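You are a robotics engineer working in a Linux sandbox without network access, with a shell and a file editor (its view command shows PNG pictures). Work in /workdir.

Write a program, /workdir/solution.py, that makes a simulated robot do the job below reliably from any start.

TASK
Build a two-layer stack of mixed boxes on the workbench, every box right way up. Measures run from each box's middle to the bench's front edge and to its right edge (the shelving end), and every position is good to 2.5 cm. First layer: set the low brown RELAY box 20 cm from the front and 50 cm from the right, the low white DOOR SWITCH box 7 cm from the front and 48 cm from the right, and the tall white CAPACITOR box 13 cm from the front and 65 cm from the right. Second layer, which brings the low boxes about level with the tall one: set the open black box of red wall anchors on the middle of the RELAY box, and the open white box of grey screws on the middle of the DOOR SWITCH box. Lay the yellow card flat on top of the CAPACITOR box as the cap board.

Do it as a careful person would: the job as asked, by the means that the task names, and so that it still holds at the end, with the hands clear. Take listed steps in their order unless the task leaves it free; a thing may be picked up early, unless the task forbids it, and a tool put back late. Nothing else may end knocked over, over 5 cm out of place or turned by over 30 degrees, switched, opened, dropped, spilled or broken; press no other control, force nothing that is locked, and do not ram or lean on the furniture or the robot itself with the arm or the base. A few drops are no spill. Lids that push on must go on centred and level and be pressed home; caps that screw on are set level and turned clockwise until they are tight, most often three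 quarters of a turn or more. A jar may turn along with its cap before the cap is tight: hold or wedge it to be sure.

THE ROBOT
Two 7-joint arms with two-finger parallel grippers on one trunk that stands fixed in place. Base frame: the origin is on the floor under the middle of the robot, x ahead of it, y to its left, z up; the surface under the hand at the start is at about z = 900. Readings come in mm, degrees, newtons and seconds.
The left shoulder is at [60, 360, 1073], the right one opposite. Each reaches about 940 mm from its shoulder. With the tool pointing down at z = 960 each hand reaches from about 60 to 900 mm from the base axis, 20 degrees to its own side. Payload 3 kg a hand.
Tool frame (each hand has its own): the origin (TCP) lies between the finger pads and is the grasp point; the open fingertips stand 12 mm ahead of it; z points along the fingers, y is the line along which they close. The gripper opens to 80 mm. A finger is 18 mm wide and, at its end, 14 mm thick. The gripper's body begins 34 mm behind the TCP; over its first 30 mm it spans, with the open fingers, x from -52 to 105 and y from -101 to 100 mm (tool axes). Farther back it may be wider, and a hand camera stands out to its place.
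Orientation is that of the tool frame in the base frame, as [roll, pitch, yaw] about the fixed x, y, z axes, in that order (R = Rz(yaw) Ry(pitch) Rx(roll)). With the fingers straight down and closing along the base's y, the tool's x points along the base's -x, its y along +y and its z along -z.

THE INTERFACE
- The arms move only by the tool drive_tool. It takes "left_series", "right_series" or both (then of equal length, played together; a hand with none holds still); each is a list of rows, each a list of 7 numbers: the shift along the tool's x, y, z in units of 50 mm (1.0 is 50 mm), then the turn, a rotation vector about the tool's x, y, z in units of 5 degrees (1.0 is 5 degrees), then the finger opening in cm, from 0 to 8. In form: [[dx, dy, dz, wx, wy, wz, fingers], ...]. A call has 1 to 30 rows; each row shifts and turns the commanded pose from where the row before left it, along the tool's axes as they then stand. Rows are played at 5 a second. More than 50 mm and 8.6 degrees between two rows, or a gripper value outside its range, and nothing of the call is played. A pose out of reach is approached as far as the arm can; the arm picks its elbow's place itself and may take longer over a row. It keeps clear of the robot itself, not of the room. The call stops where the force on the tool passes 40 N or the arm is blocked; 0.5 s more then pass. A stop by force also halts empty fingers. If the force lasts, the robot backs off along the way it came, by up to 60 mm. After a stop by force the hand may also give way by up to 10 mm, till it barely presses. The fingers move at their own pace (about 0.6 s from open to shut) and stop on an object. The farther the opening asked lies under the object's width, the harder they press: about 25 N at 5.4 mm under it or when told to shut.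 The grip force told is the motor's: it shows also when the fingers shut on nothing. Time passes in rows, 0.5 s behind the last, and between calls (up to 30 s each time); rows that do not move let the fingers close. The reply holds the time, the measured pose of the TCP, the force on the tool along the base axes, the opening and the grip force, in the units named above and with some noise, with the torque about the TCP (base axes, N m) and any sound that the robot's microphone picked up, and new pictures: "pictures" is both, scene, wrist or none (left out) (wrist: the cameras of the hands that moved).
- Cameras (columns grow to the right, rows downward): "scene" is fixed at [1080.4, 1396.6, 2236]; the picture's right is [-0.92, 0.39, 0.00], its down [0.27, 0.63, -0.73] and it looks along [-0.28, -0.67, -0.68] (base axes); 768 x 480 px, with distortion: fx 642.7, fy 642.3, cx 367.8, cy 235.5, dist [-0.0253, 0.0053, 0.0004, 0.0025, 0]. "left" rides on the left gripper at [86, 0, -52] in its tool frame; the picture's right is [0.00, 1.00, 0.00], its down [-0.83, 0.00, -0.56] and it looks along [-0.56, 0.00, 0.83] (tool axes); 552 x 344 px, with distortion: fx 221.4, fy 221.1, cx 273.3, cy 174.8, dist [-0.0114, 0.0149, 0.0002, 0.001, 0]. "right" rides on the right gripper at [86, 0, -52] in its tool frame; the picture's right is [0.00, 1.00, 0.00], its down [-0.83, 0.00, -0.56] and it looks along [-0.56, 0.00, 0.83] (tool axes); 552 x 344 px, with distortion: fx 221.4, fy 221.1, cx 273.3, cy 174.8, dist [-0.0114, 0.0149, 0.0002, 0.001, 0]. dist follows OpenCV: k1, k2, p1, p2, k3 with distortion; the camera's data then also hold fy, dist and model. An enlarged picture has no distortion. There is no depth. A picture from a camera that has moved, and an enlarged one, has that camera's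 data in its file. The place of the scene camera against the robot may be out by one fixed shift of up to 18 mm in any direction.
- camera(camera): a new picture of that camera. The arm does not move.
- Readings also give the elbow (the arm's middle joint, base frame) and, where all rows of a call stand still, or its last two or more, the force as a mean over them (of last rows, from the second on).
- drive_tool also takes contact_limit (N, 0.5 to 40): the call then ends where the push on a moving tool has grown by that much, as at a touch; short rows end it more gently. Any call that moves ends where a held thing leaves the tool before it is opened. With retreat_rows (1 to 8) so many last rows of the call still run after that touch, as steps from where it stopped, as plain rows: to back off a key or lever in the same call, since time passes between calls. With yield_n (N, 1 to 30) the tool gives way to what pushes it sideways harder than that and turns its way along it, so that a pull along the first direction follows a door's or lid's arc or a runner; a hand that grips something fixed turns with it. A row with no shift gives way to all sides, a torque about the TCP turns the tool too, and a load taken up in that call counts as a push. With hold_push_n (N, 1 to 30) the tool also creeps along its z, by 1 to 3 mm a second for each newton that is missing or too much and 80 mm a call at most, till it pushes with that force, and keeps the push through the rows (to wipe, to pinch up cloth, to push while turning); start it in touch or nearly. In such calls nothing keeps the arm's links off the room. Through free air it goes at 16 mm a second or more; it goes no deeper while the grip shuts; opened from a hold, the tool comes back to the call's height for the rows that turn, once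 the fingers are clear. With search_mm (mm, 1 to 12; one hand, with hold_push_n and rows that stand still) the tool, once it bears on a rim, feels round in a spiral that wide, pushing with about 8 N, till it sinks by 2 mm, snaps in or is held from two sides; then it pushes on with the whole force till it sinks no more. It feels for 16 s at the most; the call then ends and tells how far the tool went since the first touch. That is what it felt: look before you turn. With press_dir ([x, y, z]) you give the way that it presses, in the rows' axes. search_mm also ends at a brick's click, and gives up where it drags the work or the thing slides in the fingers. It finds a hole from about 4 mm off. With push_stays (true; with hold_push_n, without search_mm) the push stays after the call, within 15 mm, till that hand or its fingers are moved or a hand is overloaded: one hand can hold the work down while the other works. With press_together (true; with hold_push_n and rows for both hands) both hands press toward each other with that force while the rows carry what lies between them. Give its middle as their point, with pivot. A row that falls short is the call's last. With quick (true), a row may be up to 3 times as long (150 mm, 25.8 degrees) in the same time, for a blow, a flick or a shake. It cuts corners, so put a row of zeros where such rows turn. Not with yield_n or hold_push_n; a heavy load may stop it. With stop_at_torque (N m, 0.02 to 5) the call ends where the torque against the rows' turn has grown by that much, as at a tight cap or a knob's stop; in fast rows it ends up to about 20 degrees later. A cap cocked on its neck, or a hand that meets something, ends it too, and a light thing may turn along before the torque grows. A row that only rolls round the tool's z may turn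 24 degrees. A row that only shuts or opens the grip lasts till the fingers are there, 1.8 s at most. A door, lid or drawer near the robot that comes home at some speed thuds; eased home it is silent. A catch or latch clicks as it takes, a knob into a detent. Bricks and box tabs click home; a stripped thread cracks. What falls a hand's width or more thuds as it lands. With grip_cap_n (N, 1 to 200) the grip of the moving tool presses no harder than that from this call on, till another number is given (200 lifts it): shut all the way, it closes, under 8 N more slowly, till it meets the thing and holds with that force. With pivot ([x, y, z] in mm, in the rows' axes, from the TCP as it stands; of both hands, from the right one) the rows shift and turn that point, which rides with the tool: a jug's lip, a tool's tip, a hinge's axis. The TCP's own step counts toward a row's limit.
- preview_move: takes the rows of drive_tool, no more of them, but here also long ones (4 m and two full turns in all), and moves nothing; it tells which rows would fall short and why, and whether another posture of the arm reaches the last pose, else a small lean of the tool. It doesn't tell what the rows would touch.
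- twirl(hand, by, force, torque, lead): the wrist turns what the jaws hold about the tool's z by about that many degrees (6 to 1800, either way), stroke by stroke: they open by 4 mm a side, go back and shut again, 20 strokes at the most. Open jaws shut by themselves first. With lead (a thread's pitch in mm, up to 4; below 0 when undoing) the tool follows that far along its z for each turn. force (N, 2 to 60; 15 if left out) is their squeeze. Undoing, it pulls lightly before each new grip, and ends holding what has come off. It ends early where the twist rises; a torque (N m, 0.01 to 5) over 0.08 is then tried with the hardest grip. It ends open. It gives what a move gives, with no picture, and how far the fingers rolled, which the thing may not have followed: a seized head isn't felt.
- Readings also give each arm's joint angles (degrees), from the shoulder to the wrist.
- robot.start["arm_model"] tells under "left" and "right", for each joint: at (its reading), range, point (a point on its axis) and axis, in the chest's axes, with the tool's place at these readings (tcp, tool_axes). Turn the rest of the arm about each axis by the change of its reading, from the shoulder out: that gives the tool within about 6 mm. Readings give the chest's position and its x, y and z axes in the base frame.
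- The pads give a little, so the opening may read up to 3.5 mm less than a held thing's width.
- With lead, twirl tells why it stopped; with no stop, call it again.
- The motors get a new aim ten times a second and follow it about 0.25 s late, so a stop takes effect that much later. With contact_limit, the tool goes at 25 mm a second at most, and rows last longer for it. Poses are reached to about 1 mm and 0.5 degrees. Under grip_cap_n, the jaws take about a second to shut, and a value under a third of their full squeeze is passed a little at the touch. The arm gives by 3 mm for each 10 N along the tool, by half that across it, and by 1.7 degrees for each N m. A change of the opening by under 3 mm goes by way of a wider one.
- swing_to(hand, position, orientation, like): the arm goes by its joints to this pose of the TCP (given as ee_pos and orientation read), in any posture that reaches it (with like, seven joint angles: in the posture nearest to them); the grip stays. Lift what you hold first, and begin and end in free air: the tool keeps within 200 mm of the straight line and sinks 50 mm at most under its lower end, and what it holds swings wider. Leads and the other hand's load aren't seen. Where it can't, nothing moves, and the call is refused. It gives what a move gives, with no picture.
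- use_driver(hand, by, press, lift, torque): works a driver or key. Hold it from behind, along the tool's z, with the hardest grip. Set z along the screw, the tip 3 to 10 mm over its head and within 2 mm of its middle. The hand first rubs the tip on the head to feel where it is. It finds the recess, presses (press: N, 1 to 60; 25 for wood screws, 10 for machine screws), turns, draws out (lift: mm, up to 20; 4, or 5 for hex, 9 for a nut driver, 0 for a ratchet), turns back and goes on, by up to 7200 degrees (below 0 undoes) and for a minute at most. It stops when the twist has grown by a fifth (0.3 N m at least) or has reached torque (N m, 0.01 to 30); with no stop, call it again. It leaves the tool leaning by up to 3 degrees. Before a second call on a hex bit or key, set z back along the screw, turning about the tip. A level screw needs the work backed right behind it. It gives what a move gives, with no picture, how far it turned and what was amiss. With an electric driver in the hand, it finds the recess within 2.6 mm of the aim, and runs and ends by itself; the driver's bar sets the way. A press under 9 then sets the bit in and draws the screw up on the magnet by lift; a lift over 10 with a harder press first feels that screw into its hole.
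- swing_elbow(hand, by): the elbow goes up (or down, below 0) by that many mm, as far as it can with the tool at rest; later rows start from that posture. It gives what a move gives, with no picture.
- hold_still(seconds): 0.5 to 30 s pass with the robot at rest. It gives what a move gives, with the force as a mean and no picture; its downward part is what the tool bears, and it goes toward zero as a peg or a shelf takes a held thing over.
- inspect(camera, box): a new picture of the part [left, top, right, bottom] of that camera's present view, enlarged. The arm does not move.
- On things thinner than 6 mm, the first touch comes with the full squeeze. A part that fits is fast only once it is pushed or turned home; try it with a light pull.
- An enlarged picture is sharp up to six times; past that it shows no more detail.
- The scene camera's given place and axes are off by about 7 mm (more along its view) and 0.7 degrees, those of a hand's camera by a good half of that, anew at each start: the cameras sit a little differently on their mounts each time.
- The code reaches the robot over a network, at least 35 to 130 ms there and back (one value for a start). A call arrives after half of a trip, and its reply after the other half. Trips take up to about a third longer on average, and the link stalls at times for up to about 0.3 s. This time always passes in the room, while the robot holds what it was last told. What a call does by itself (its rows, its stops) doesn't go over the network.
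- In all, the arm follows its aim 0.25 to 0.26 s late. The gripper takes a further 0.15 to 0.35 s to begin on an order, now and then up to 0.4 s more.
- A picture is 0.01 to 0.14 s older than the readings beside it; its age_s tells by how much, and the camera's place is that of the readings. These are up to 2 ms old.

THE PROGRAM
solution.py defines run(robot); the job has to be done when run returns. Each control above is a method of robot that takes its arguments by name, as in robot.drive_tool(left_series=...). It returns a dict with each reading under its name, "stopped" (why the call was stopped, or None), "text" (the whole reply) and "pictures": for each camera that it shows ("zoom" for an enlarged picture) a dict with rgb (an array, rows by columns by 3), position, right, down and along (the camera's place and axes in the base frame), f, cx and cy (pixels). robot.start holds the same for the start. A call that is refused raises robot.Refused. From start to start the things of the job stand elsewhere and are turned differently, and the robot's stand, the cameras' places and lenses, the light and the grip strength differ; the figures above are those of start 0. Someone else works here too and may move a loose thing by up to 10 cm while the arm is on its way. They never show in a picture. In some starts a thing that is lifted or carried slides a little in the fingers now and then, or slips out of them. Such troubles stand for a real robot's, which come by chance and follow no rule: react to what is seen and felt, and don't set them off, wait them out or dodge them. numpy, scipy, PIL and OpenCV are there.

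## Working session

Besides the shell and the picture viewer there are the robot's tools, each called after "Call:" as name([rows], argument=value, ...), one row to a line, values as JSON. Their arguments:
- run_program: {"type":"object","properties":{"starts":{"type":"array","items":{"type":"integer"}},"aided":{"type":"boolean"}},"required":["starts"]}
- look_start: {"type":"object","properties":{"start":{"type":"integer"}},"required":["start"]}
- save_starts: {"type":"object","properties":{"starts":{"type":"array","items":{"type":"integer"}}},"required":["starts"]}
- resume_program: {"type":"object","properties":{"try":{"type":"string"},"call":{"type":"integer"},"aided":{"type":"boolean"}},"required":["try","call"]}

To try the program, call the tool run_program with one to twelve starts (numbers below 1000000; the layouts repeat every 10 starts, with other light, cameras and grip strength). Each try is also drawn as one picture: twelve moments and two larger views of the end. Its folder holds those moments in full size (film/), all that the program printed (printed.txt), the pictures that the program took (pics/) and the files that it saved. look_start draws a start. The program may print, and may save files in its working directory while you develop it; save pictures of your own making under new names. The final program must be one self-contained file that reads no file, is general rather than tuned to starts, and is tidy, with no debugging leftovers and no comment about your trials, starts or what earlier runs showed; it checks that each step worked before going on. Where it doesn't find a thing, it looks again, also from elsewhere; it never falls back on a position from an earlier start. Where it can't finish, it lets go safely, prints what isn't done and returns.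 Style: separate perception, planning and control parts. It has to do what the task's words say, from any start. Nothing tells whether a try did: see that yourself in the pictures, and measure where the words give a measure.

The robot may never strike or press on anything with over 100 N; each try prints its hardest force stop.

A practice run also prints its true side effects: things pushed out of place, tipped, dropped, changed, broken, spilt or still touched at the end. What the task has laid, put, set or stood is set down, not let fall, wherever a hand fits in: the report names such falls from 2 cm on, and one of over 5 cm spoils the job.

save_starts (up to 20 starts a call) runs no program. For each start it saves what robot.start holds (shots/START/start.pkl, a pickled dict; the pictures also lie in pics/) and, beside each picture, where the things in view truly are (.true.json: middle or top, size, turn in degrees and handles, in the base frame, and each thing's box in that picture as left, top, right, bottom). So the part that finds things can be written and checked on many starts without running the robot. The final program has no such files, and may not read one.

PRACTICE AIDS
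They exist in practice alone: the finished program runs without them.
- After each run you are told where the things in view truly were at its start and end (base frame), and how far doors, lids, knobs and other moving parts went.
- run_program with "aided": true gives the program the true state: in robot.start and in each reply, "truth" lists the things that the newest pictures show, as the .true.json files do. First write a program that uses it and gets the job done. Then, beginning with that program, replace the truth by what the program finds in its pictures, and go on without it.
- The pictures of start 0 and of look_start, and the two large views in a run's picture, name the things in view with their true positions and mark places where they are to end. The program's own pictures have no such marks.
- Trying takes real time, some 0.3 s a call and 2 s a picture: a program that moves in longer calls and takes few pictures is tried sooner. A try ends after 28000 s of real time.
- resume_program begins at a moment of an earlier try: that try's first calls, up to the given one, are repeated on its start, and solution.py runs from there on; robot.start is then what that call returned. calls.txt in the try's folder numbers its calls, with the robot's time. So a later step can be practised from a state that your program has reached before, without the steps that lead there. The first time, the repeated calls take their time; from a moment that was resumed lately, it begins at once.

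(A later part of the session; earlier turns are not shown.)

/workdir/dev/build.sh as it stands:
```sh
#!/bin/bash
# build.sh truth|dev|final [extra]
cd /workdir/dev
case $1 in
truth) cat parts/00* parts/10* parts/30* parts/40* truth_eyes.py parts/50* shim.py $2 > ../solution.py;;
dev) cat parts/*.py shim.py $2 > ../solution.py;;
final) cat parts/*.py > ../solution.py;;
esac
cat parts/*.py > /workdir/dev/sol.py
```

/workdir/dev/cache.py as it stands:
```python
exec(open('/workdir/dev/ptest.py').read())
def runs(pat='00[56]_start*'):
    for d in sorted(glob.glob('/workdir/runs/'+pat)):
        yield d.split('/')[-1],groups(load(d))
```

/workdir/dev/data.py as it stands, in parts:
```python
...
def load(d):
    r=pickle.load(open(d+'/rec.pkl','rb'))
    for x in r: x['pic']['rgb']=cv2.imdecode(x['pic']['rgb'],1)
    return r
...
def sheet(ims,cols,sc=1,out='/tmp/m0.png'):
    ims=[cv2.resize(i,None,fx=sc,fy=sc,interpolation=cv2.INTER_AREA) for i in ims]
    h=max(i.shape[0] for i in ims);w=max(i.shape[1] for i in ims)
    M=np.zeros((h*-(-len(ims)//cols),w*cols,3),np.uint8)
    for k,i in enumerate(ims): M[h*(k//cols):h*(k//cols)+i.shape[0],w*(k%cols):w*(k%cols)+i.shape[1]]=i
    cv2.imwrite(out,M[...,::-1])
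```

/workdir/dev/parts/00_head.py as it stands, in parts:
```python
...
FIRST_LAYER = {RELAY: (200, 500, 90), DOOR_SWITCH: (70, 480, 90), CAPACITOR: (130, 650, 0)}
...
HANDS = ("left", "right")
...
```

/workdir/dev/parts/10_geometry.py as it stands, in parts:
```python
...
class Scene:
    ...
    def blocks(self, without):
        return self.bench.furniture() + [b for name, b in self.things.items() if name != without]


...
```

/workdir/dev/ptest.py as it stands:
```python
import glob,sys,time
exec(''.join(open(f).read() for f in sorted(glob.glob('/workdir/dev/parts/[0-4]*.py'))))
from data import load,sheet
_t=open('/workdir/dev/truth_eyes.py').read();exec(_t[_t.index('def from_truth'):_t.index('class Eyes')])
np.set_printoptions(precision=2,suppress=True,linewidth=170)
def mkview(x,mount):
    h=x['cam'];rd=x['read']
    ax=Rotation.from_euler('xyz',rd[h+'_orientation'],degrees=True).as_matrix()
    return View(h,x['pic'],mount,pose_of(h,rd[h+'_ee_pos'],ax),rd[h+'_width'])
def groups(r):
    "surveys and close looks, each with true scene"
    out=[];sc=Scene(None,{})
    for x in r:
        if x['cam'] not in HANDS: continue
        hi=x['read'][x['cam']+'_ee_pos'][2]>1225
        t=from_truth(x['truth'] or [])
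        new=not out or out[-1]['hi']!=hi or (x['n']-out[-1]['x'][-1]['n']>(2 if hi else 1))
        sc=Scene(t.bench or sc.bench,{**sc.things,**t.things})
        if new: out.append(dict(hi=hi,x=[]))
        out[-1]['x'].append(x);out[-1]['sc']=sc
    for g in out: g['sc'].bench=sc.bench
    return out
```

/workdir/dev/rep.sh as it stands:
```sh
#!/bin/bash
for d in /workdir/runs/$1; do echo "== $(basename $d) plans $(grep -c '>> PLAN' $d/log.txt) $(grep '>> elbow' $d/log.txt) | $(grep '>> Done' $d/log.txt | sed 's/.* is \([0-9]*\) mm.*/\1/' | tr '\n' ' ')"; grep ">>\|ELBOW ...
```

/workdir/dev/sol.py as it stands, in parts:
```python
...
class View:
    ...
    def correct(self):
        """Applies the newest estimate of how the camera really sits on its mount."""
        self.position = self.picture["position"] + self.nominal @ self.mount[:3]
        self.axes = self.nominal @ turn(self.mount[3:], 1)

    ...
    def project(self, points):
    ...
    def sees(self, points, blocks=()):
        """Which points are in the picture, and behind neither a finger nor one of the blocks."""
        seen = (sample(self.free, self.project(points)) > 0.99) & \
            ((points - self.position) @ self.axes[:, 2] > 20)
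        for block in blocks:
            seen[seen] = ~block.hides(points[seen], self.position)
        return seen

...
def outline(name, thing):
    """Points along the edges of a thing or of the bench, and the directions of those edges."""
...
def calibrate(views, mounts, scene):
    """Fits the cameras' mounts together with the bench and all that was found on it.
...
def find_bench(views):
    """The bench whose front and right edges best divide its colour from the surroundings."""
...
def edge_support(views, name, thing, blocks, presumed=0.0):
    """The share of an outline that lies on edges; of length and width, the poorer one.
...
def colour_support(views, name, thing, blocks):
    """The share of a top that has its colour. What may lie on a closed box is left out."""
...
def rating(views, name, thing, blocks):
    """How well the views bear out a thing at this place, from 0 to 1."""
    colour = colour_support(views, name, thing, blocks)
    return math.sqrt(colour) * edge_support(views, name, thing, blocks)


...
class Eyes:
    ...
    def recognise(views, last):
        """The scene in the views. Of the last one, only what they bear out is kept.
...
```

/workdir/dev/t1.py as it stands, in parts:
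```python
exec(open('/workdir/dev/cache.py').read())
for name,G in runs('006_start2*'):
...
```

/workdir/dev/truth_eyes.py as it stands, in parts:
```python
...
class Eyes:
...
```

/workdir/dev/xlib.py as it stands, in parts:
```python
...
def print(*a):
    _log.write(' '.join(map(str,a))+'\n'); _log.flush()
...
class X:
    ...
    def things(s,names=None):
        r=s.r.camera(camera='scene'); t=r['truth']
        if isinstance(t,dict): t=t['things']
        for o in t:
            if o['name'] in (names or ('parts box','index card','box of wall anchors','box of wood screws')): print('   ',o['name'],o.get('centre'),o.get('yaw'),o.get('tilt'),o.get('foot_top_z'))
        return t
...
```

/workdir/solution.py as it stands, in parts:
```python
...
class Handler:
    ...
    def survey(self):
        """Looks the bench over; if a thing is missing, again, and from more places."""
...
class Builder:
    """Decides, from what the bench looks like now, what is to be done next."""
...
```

Call:
run_program(starts=[35,36,37,38,39,40,41,42,43,44])

```text
start 35: the program ran to its end; ended at 289 s after 196 calls; force stops 0; side effects: none; picture: runs/012_start35/film.png
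truly, at the start (base frame, mm): parts box middle [800.0, -100.0, 935.0], turned -90.0 degrees; workbench front top [570.0, 100.0, 900.0], turned -90.0 degrees; parts box middle [510.0, -280.0, 930.0], turned -90.0 degrees; parts box middle [570.0, 200.0, 955.0], turned 0.0 degrees; box of wall anchors middle [703.0, 407.0, 926.0], turned 0.0 degrees; box of wood screws middle [694.0, -359.0, 926.0], turned 0.0 degrees; index card middle [520.0, 496.0, 901.0], turned 8.0 degrees; power dial middle [924.0, 246.0, 1098.0], turned to 120.0 degrees (shut 0.0, open 120.0); time dial middle [924.0, 246.0, 1018.0], turned to 0.0 degrees (shut 0.0, open 300.0); start button middle [929.0, 224.0, 954.0], slid to -0.0 (shut 0.0, open 2.0); stop button middle [929.0, 268.0, 954.0], slid to -0.0 (shut 0.0, open 2.0); crumpled foil wrapper middle [902.0, 150.0, 911.0]
truly, at the end (base frame, mm): parts box middle [642.0, -90.0, 935.0], turned -90.0 degrees; workbench front top [570.0, 100.0, 900.0], turned -90.0 degrees; parts box middle [507.0, -107.0, 930.0], turned -90.0 degrees; parts box middle [568.0, 65.0, 955.0], turned 0.0 degrees; box of wall anchors middle [643.0, -89.0, 995.0], turned -90.0 degrees; box of wood screws middle [508.0, -109.0, 986.0], turned 90.0 degrees; index card middle [570.0, 65.0, 1011.0], turned 0.0 degrees
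truly, parts that move: power dial turns from 0 (shut) to 120 (open) degrees: 120 at the start, 120 to 120 on the way, 120 at the end; time dial turns from 0 (shut) to 300 (open) degrees: 0 at the start, 0 to 0 on the way, 0 at the end; start button slides from 0 (shut) to 2 (open) mm: -0 at the start, -0 to -0 on the way, -0 at the end; stop button slides from 0 (shut) to 2 (open) mm: -0 at the start, -0 to -0 on the way, -0 at the end; microwave door turns from 0 (shut) to 112 (open) degrees: 0 at the start, 0 to 0 on the way, 0 at the end; third roller wheel turns from 0 (shut) to 360 (open) degrees: -0.1 at the start, -0.1 to -0.1 on the way, -0.1 at the end

start 36: the program ran to its end; ended at 691 s after 397 calls; force stops 0; side effects: none; picture: runs/012_start36/film.png
truly, at the start (base frame, mm): parts box middle [800.0, -50.0, 935.0], turned -90.0 degrees; workbench front top [570.0, 150.0, 900.0], turned -90.0 degrees; parts box middle [492.0, -184.0, 930.0], turned -90.0 degrees; parts box middle [570.0, 292.0, 955.0], turned 0.0 degrees; box of wall anchors middle [795.0, 219.0, 926.0], turned 0.0 degrees; box of wood screws middle [695.0, -266.0, 926.0], turned 0.0 degrees; index card middle [669.0, 539.0, 901.0], turned 68.0 degrees; time dial middle [924.0, 296.0, 1018.0], turned to 0.0 degrees (shut 0.0, open 300.0); case screw middle [765.0, -405.0, 921.0], turned -90.0 degrees; case screw middle [765.0, -421.0, 921.0], turned -90.0 degrees; stop button middle [929.0, 318.0, 954.0], slid to -0.0 (shut 0.0, open 2.0); case screw middle [785.0, -413.0, 921.0], turned -90.0 degrees; start button middle [929.0, 274.0, 954.0], slid to -0.0 (shut 0.0, open 2.0); steel parts dish middle [775.0, -420.0, 915.0], turned -90.0 degrees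; case screw middle [785.0, -429.0, 921.0], turned -90.0 degrees; crumpled foil wrapper middle [902.0, 200.0, 911.0]
truly, at the end (base frame, mm): parts box middle [638.0, -49.0, 935.0], turned -90.0 degrees; workbench front top [570.0, 150.0, 900.0], turned -90.0 degrees; parts box middle [492.0, -184.0, 930.0], turned -90.0 degrees; parts box middle [568.0, 103.0, 955.0], turned 0.0 degrees; box of wall anchors middle [636.0, -51.0, 995.0], turned 1.0 degrees; box of wood screws middle [695.0, -266.0, 926.0], turned 0.0 degrees; index card middle [566.0, 104.0, 1011.0], turned 0.0 degrees
truly, parts that move: time dial turns from 0 (shut) to 300 (open) degrees: 0 at the start, 0 to 0 on the way, 0 at the end; stop button slides from 0 (shut) to 2 (open) mm: -0 at the start, -0 to -0 on the way, -0 at the end; start button slides from 0 (shut) to 2 (open) mm: -0 at the start, -0 to -0 on the way, -0 at the end; power dial turns from 0 (shut) to 120 (open) degrees: 120 at the start, 120 to 120 on the way, 120 at the end; microwave door turns from 0 (shut) to 112 (open) degrees: 0 at the start, 0 to 0 on the way, 0 at the end; third roller wheel turns from 0 (shut) to 360 (open) degrees: -0.1 at the start, -0.1 to -0.1 on the way, -0.1 at the end; first roller wheel turns from 0 (shut) to 360 (open) degrees: 0.1 at the start, 0.1 to 0.1 on the way, 0.1 at the end

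start 37: the program ran to its end; ended at 318 s after 210 calls; force stops 0; side effects: none; picture: runs/012_start37/film.png
truly, at the start (base frame, mm): parts box middle [755.0, -40.0, 935.0], turned -90.0 degrees; workbench front top [570.0, 150.0, 900.0], turned -90.0 degrees; parts box middle [510.0, -230.0, 930.0], turned -90.0 degrees; parts box middle [579.0, 339.0, 955.0], turned 0.0 degrees; box of wall anchors middle [810.0, 385.0, 926.0], turned 0.0 degrees; box of wood screws middle [698.0, -286.0, 926.0], turned 0.0 degrees; index card middle [676.0, 515.0, 901.0], turned 86.0 degrees
truly, at the end (base frame, mm): parts box middle [640.0, -40.0, 935.0], turned -90.0 degrees; workbench front top [570.0, 150.0, 900.0], turned -90.0 degrees; parts box middle [506.0, -59.0, 930.0], turned -90.0 degrees; parts box middle [569.0, 114.0, 955.0], turned 0.0 degrees; box of wall anchors middle [644.0, -40.0, 995.0], turned 1.0 degrees; box of wood screws middle [506.0, -61.0, 986.0], turned 90.0 degrees; index card middle [567.0, 115.0, 1011.0], turned 180.0 degrees
truly, parts that move: power dial turns from 0 (shut) to 120 (open) degrees: 120 at the start, 120 to 120 on the way, 120 at the end; time dial turns from 0 (shut) to 300 (open) degrees: 0 at the start, 0 to 0 on the way, 0 at the end; start button slides from 0 (shut) to 2 (open) mm: -0 at the start, -0 to -0 on the way, -0 at the end; stop button slides from 0 (shut) to 2 (open) mm: -0 at the start, -0 to -0 on the way, -0 at the end; third roller wheel turns from 0 (shut) to 360 (open) degrees: -0.1 at the start, -0.1 to -0.1 on the way, -0.1 at the end; microwave door turns from 0 (shut) to 112 (open) degrees: 0 at the start, 0 to 0 on the way, 0 at the end

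start 38: the program ran to its end; ended at 373 s after 243 calls; force stops 0; side effects: none; picture: runs/012_start38/film.png
truly, at the start (base frame, mm): parts box middle [803.0, -142.0, 935.0], turned -90.0 degrees; workbench front top [620.0, 50.0, 900.0], turned -90.0 degrees; parts box middle [560.0, -330.0, 930.0], turned -90.0 degrees; parts box middle [631.0, 206.0, 955.0], turned 0.0 degrees; box of wall anchors middle [795.0, 83.0, 926.0], turned 0.0 degrees; box of wood screws middle [755.0, -403.0, 926.0], turned 0.0 degrees; index card middle [574.0, 399.0, 901.0], turned 101.0 degrees; power dial middle [974.0, 196.0, 1098.0], turned to 120.0 degrees (shut 0.0, open 120.0); time dial middle [974.0, 196.0, 1018.0], turned to 0.0 degrees (shut 0.0, open 300.0); stop button middle [979.0, 218.0, 954.0], slid to -0.0 (shut 0.0, open 2.0); start button middle [979.0, 174.0, 954.0], slid to -0.0 (shut 0.0, open 2.0); crumpled foil wrapper middle [952.0, 100.0, 911.0]; microwave door middle [977.0, 444.0, 1056.0], turned to 0.0 degrees (shut 0.0, open 112.0); tape scrap middle [975.0, 218.0, 901.0], its own corners [[975.0, 236.0, 900.0], [967.0, 202.0, 900.0], [976.0, 200.0, 900.0], [983.0, 234.0, 900.0]], 100% lying open; plastic pry tool middle [972.0, 342.0, 902.0], turned -87.0 degrees
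truly, at the end (base frame, mm): parts box middle [696.0, -140.0, 935.0], turned -89.0 degrees; workbench front top [620.0, 50.0, 900.0], turned -90.0 degrees; parts box middle [561.0, -157.0, 930.0], turned -89.0 degrees; parts box middle [621.0, 16.0, 955.0], turned 0.0 degrees; box of wall anchors middle [698.0, -139.0, 995.0], turned 1.0 degrees; box of wood screws middle [562.0, -160.0, 986.0], turned 91.0 degrees; index card middle [620.0, 15.0, 1011.0], turned 180.0 degrees
truly, parts that move: power dial turns from 0 (shut) to 120 (open) degrees: 120 at the start, 120 to 120 on the way, 120 at the end; time dial turns from 0 (shut) to 300 (open) degrees: 0 at the start, 0 to 0 on the way, 0 at the end; stop button slides from 0 (shut) to 2 (open) mm: -0 at the start, -0 to -0 on the way, -0 at the end; start button slides from 0 (shut) to 2 (open) mm: -0 at the start, -0 to -0 on the way, -0 at the end; microwave door turns from 0 (shut) to 112 (open) degrees: 0 at the start, 0 to 0 on the way, 0 at the end; third roller wheel turns from 0 (shut) to 360 (open) degrees: -0.1 at the start, -0.1 to -0.1 on the way, -0.1 at the end

start 39: the program ran to its end; ended at 290 s after 193 calls; force stops 0; side effects: none; picture: runs/012_start39/film.png
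truly, at the start (base frame, mm): parts box middle [808.0, -153.0, 935.0], turned -90.0 degrees; workbench front top [620.0, 50.0, 900.0], turned -90.0 degrees; parts box middle [556.0, -322.0, 930.0], turned -90.0 degrees; parts box middle [634.0, 209.0, 955.0], turned 0.0 degrees; box of wall anchors middle [824.0, 291.0, 926.0], turned 0.0 degrees; box of wood screws middle [758.0, -394.0, 926.0], turned 0.0 degrees; index card middle [689.0, 486.0, 901.0], turned -175.0 degrees
truly, at the end (base frame, mm): parts box middle [696.0, -138.0, 935.0], turned -89.0 degrees; workbench front top [620.0, 50.0, 900.0], turned -90.0 degrees; parts box middle [559.0, -159.0, 930.0], turned -89.0 degrees; parts box middle [622.0, 15.0, 955.0], turned 0.0 degrees; box of wall anchors middle [699.0, -138.0, 995.0], turned 1.0 degrees; box of wood screws middle [560.0, -161.0, 986.0], turned 91.0 degrees; index card middle [621.0, 15.0, 1011.0], turned -180.0 degrees
truly, parts that move: power dial turns from 0 (shut) to 120 (open) degrees: 120 at the start, 120 to 120 on the way, 120 at the end; time dial turns from 0 (shut) to 300 (open) degrees: 0 at the start, 0 to 0 on the way, 0 at the end; start button slides from 0 (shut) to 2 (open) mm: -0 at the start, -0 to -0 on the way, -0 at the end; stop button slides from 0 (shut) to 2 (open) mm: -0 at the start, -0 to -0 on the way, -0 at the end; microwave door turns from 0 (shut) to 112 (open) degrees: 0 at the start, 0 to 0 on the way, 0 at the end; third roller wheel turns from 0 (shut) to 360 (open) degrees: -0.1 at the start, -0.1 to -0.1 on the way, -0.1 at the end

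start 40: the program ran to its end; ended at 313 s after 205 calls; force stops 0; side effects: none; picture: runs/012_start40/film.png
truly, at the start (base frame, mm): parts box middle [800.0, -50.0, 935.0], turned -90.0 degrees; workbench front top [570.0, 150.0, 900.0], turned -90.0 degrees; parts box middle [510.0, -230.0, 930.0], turned -90.0 degrees; parts box middle [586.0, 256.0, 955.0], turned 0.0 degrees; box of wall anchors middle [820.0, 234.0, 926.0], turned 0.0 degrees; box of wood screws middle [703.0, -254.0, 926.0], turned 0.0 degrees; index card middle [587.0, 463.0, 901.0], turned 1.0 degrees; case screw middle [765.0, -405.0, 921.0], turned -90.0 degrees; case screw middle [765.0, -421.0, 921.0], turned -90.0 degrees; case screw middle [785.0, -413.0, 921.0], turned -90.0 degrees; steel parts dish middle [775.0, -420.0, 915.0], turned -90.0 degrees; case screw middle [785.0, -429.0, 921.0], turned -90.0 degrees; power dial middle [924.0, 296.0, 1098.0], turned to 120.0 degrees (shut 0.0, open 120.0); time dial middle [924.0, 296.0, 1018.0], turned to 0.0 degrees (shut 0.0, open 300.0)
truly, at the end (base frame, mm): parts box middle [640.0, -43.0, 935.0], turned -90.0 degrees; parts box middle [508.0, -61.0, 930.0], turned -90.0 degrees; parts box middle [570.0, 114.0, 955.0], turned 0.0 degrees; box of wall anchors middle [643.0, -42.0, 995.0], turned 1.0 degrees; box of wood screws middle [506.0, -60.0, 986.0], turned 90.0 degrees; index card middle [571.0, 116.0, 1011.0], turned 0.0 degrees
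truly, parts that move: power dial turns from 0 (shut) to 120 (open) degrees: 120 at the start, 120 to 120 on the way, 120 at the end; time dial turns from 0 (shut) to 300 (open) degrees: 0 at the start, 0 to 0 on the way, 0 at the end; start button slides from 0 (shut) to 2 (open) mm: -0 at the start, -0 to -0 on the way, -0 at the end; stop button slides from 0 (shut) to 2 (open) mm: -0 at the start, -0 to -0 on the way, -0 at the end; third roller wheel turns from 0 (shut) to 360 (open) degrees: -0.1 at the start, -0.1 to -0.1 on the way, -0.1 at the end; microwave door turns from 0 (shut) to 112 (open) degrees: 0 at the start, 0 to 0 on the way, 0 at the end

start 41: the program ran to its end; ended at 361 s after 256 calls; force stops 0; side effects: none; picture: runs/012_start41/film.png
truly, at the start (base frame, mm): parts box middle [754.0, -89.0, 935.0], turned -90.0 degrees; workbench front top [570.0, 100.0, 900.0], turned -90.0 degrees; parts box middle [510.0, -280.0, 930.0], turned -90.0 degrees; parts box middle [569.0, 181.0, 955.0], turned 0.0 degrees; box of wall anchors middle [744.0, 203.0, 926.0], turned 0.0 degrees; box of wood screws middle [747.0, -357.0, 926.0], turned 0.0 degrees; index card middle [544.0, 415.0, 901.0], turned -170.0 degrees; power dial middle [924.0, 246.0, 1098.0], turned to 120.0 degrees (shut 0.0, open 120.0); time dial middle [924.0, 246.0, 1018.0], turned to 0.0 degrees (shut 0.0, open 300.0); case screw middle [765.0, -455.0, 921.0], turned -90.0 degrees; start button middle [929.0, 224.0, 954.0], slid to -0.0 (shut 0.0, open 2.0); case screw middle [765.0, -471.0, 921.0], turned -90.0 degrees; crumpled foil wrapper middle [902.0, 150.0, 911.0]; stop button middle [929.0, 268.0, 954.0], slid to -0.0 (shut 0.0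, open 2.0); case screw middle [785.0, -463.0, 921.0], turned -90.0 degrees; steel parts dish middle [775.0, -470.0, 915.0], turned -90.0 degrees
truly, at the end (base frame, mm): parts box middle [644.0, -92.0, 935.0], turned -90.0 degrees; workbench front top [570.0, 100.0, 900.0], turned -90.0 degrees; parts box middle [507.0, -110.0, 930.0], turned -90.0 degrees; parts box middle [566.0, 64.0, 955.0], turned 0.0 degrees; box of wall anchors middle [643.0, -94.0, 995.0], turned -89.0 degrees; box of wood screws middle [507.0, -111.0, 986.0], turned 90.0 degrees; index card middle [566.0, 64.0, 1011.0], turned -179.0 degrees
truly, parts that move: power dial turns from 0 (shut) to 120 (open) degrees: 120 at the start, 120 to 120 on the way, 120 at the end; time dial turns from 0 (shut) to 300 (open) degrees: 0 at the start, 0 to 0 on the way, 0 at the end; start button slides from 0 (shut) to 2 (open) mm: -0 at the start, -0 to -0 on the way, -0 at the end; stop button slides from 0 (shut) to 2 (open) mm: -0 at the start, -0 to -0 on the way, -0 at the end; microwave door turns from 0 (shut) to 112 (open) degrees: 0 at the start, 0 to 0 on the way, 0 at the end; third roller wheel turns from 0 (shut) to 360 (open) degrees: -0.1 at the start, -0.1 to -0.1 on the way, -0.1 at the end; first roller wheel turns from 0 (shut) to 360 (open) degrees: 0.1 at the start, 0.1 to 0.1 on the way, 0.1 at the end

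start 42: the program ran to its end; ended at 285 s after 191 calls; force stops 0; side effects: none; picture: runs/012_start42/film.png
truly, at the start (base frame, mm): parts box middle [800.0, -100.0, 935.0], turned -90.0 degrees; workbench front top [570.0, 100.0, 900.0], turned -90.0 degrees; parts box middle [510.0, -280.0, 930.0], turned -90.0 degrees; parts box middle [554.0, 221.0, 955.0], turned 0.0 degrees; box of wall anchors middle [740.0, 168.0, 926.0], turned 0.0 degrees; box of wood screws middle [699.0, -317.0, 926.0], turned 0.0 degrees; index card middle [511.0, 476.0, 901.0], turned -12.0 degrees; power dial middle [924.0, 246.0, 1098.0], turned to 120.0 degrees (shut 0.0, open 120.0); time dial middle [924.0, 246.0, 1018.0], turned to 0.0 degrees (shut 0.0, open 300.0); start button middle [929.0, 224.0, 954.0], slid to -0.0 (shut 0.0, open 2.0); stop button middle [929.0, 268.0, 954.0], slid to -0.0 (shut 0.0, open 2.0); crumpled foil wrapper middle [902.0, 150.0, 911.0]; tape scrap middle [926.0, 268.0, 901.0], its own corners [[925.0, 286.0, 900.0], [917.0, 252.0, 900.0], [926.0, 250.0, 900.0], [934.0, 284.0, 900.0]], 100% lying open; microwave door middle [928.0, 494.0, 1056.0], turned to 0.0 degrees (shut 0.0, open 112.0)
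truly, at the end (base frame, mm): parts box middle [643.0, -90.0, 935.0], turned -89.0 degrees; workbench front top [570.0, 100.0, 900.0], turned -90.0 degrees; parts box middle [506.0, -107.0, 930.0], turned -90.0 degrees; parts box middle [567.0, 64.0, 955.0], turned 0.0 degrees; box of wall anchors middle [641.0, -91.0, 995.0], turned -88.0 degrees; box of wood screws middle [506.0, -108.0, 986.0], turned 90.0 degrees; index card middle [566.0, 64.0, 1011.0], turned 0.0 degrees
truly, parts that move: power dial turns from 0 (shut) to 120 (open) degrees: 120 at the start, 120 to 120 on the way, 120 at the end; time dial turns from 0 (shut) to 300 (open) degrees: 0 at the start, 0 to 0 on the way, 0 at the end; start button slides from 0 (shut) to 2 (open) mm: -0 at the start, -0 to -0 on the way, -0 at the end; stop button slides from 0 (shut) to 2 (open) mm: -0 at the start, -0 to -0 on the way, -0 at the end; microwave door turns from 0 (shut) to 112 (open) degrees: 0 at the start, 0 to 0 on the way, 0 at the end; third roller wheel turns from 0 (shut) to 360 (open) degrees: -0.1 at the start, -0.1 to -0.1 on the way, -0.1 at the end

start 43: the program ran to its end; ended at 309 s after 190 calls; force stops 0; side effects: none; picture: runs/012_start43/film.png
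truly, at the start (base frame, mm): parts box middle [800.0, -50.0, 935.0], turned -90.0 degrees; workbench front top [570.0, 150.0, 900.0], turned -90.0 degrees; parts box middle [496.0, -250.0, 930.0], turned -90.0 degrees; parts box middle [555.0, 280.0, 955.0], turned 0.0 degrees; box of wall anchors middle [675.0, 462.0, 926.0], turned 0.0 degrees; box of wood screws middle [720.0, -280.0, 926.0], turned 0.0 degrees; index card middle [583.0, 623.0, 901.0], turned 115.0 degrees; case screw middle [765.0, -405.0, 921.0], turned -90.0 degrees; case screw middle [765.0, -421.0, 921.0], turned -90.0 degrees; power dial middle [924.0, 296.0, 1098.0], turned to 120.0 degrees (shut 0.0, open 120.0); case screw middle [785.0, -413.0, 921.0], turned -90.0 degrees; steel parts dish middle [775.0, -420.0, 915.0], turned -90.0 degrees; case screw middle [785.0, -429.0, 921.0], turned -90.0 degrees; time dial middle [924.0, 296.0, 1018.0], turned to 0.0 degrees (shut 0.0, open 300.0); start button middle [929.0, 274.0, 954.0], slid to -0.0 (shut 0.0, open 2.0); stop button middle [929.0, 318.0, 954.0], slid to -0.0 (shut 0.0, open 2.0)
truly, at the end (base frame, mm): parts box middle [643.0, -41.0, 935.0], turned -90.0 degrees; workbench front top [570.0, 150.0, 900.0], turned -90.0 degrees; parts box middle [507.0, -61.0, 930.0], turned -90.0 degrees; parts box middle [568.0, 115.0, 955.0], turned 0.0 degrees; box of wall anchors middle [646.0, -42.0, 995.0], turned 1.0 degrees; box of wood screws middle [508.0, -64.0, 986.0], turned 90.0 degrees; index card middle [567.0, 114.0, 1011.0], turned -180.0 degrees
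truly, parts that move: power dial turns from 0 (shut) to 120 (open) degrees: 120 at the start, 120 to 120 on the way, 120 at the end; time dial turns from 0 (shut) to 300 (open) degrees: 0 at the start, 0 to 0 on the way, 0 at the end; start button slides from 0 (shut) to 2 (open) mm: -0 at the start, -0 to -0 on the way, -0 at the end; stop button slides from 0 (shut) to 2 (open) mm: -0 at the start, -0 to -0 on the way, -0 at the end; third roller wheel turns from 0 (shut) to 360 (open) degrees: -0.1 at the start, -0.1 to -0.1 on the way, -0.1 at the end; first roller wheel turns from 0 (shut) to 360 (open) degrees: 0.1 at the start, 0.1 to 0.1 on the way, 0.1 at the end; microwave door turns from 0 (shut) to 112 (open) degrees: 0 at the start, 0 to 0 on the way, 0 at the end

start 44: the program ran to its end; ended at 305 s after 192 calls; force stops 0; side effects: none; picture: runs/012_start44/film.png
truly, at the start (base frame, mm): parts box middle [770.0, -94.0, 935.0], turned -90.0 degrees; workbench front top [620.0, 100.0, 900.0], turned -90.0 degrees; parts box middle [548.0, -291.0, 930.0], turned -90.0 degrees; parts box middle [606.0, 274.0, 955.0], turned 0.0 degrees; box of wall anchors middle [863.0, 308.0, 926.0], turned 0.0 degrees; box of wood screws middle [781.0, -351.0, 926.0], turned 0.0 degrees; index card middle [640.0, 615.0, 901.0], turned 128.0 degrees; power dial middle [974.0, 246.0, 1098.0], turned to 120.0 degrees (shut 0.0, open 120.0); time dial middle [974.0, 246.0, 1018.0], turned to 0.0 degrees (shut 0.0, open 300.0); stop button middle [979.0, 268.0, 954.0], slid to -0.0 (shut 0.0, open 2.0); start button middle [979.0, 224.0, 954.0], slid to -0.0 (shut 0.0, open 2.0); microwave door middle [978.0, 494.0, 1056.0], turned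 to 0.0 degrees (shut 0.0, open 112.0); crumpled foil wrapper middle [952.0, 150.0, 911.0]; tape scrap middle [976.0, 268.0, 901.0], its own corners [[975.0, 286.0, 900.0], [967.0, 252.0, 900.0], [976.0, 250.0, 900.0], [984.0, 284.0, 900.0]], 100% lying open; plastic pry tool middle [973.0, 392.0, 902.0], turned -87.0 degrees
truly, at the end (base frame, mm): parts box middle [695.0, -89.0, 935.0], turned -90.0 degrees; workbench front top [620.0, 100.0, 900.0], turned -90.0 degrees; parts box middle [559.0, -109.0, 930.0], turned -90.0 degrees; parts box middle [622.0, 64.0, 955.0], turned 0.0 degrees; box of wall anchors middle [695.0, -89.0, 995.0], turned 0.0 degrees; box of wood screws middle [558.0, -108.0, 986.0], turned 90.0 degrees; index card middle [621.0, 63.0, 1011.0], turned 180.0 degrees
truly, parts that move: power dial turns from 0 (shut) to 120 (open) degrees: 120 at the start, 120 to 120 on the way, 120 at the end; time dial turns from 0 (shut) to 300 (open) degrees: 0 at the start, 0 to 0 on the way, 0 at the end; stop button slides from 0 (shut) to 2 (open) mm: -0 at the start, -0 to -0 on the way, -0 at the end; start button slides from 0 (shut) to 2 (open) mm: -0 at the start, -0 to -0 on the way, -0 at the end; microwave door turns from 0 (shut) to 112 (open) degrees: 0 at the start, 0 to 0 on the way, 0 at the end; third roller wheel turns from 0 (shut) to 360 (open) degrees: -0.1 at the start, -0.1 to -0.1 on the way, -0.1 at the end
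```

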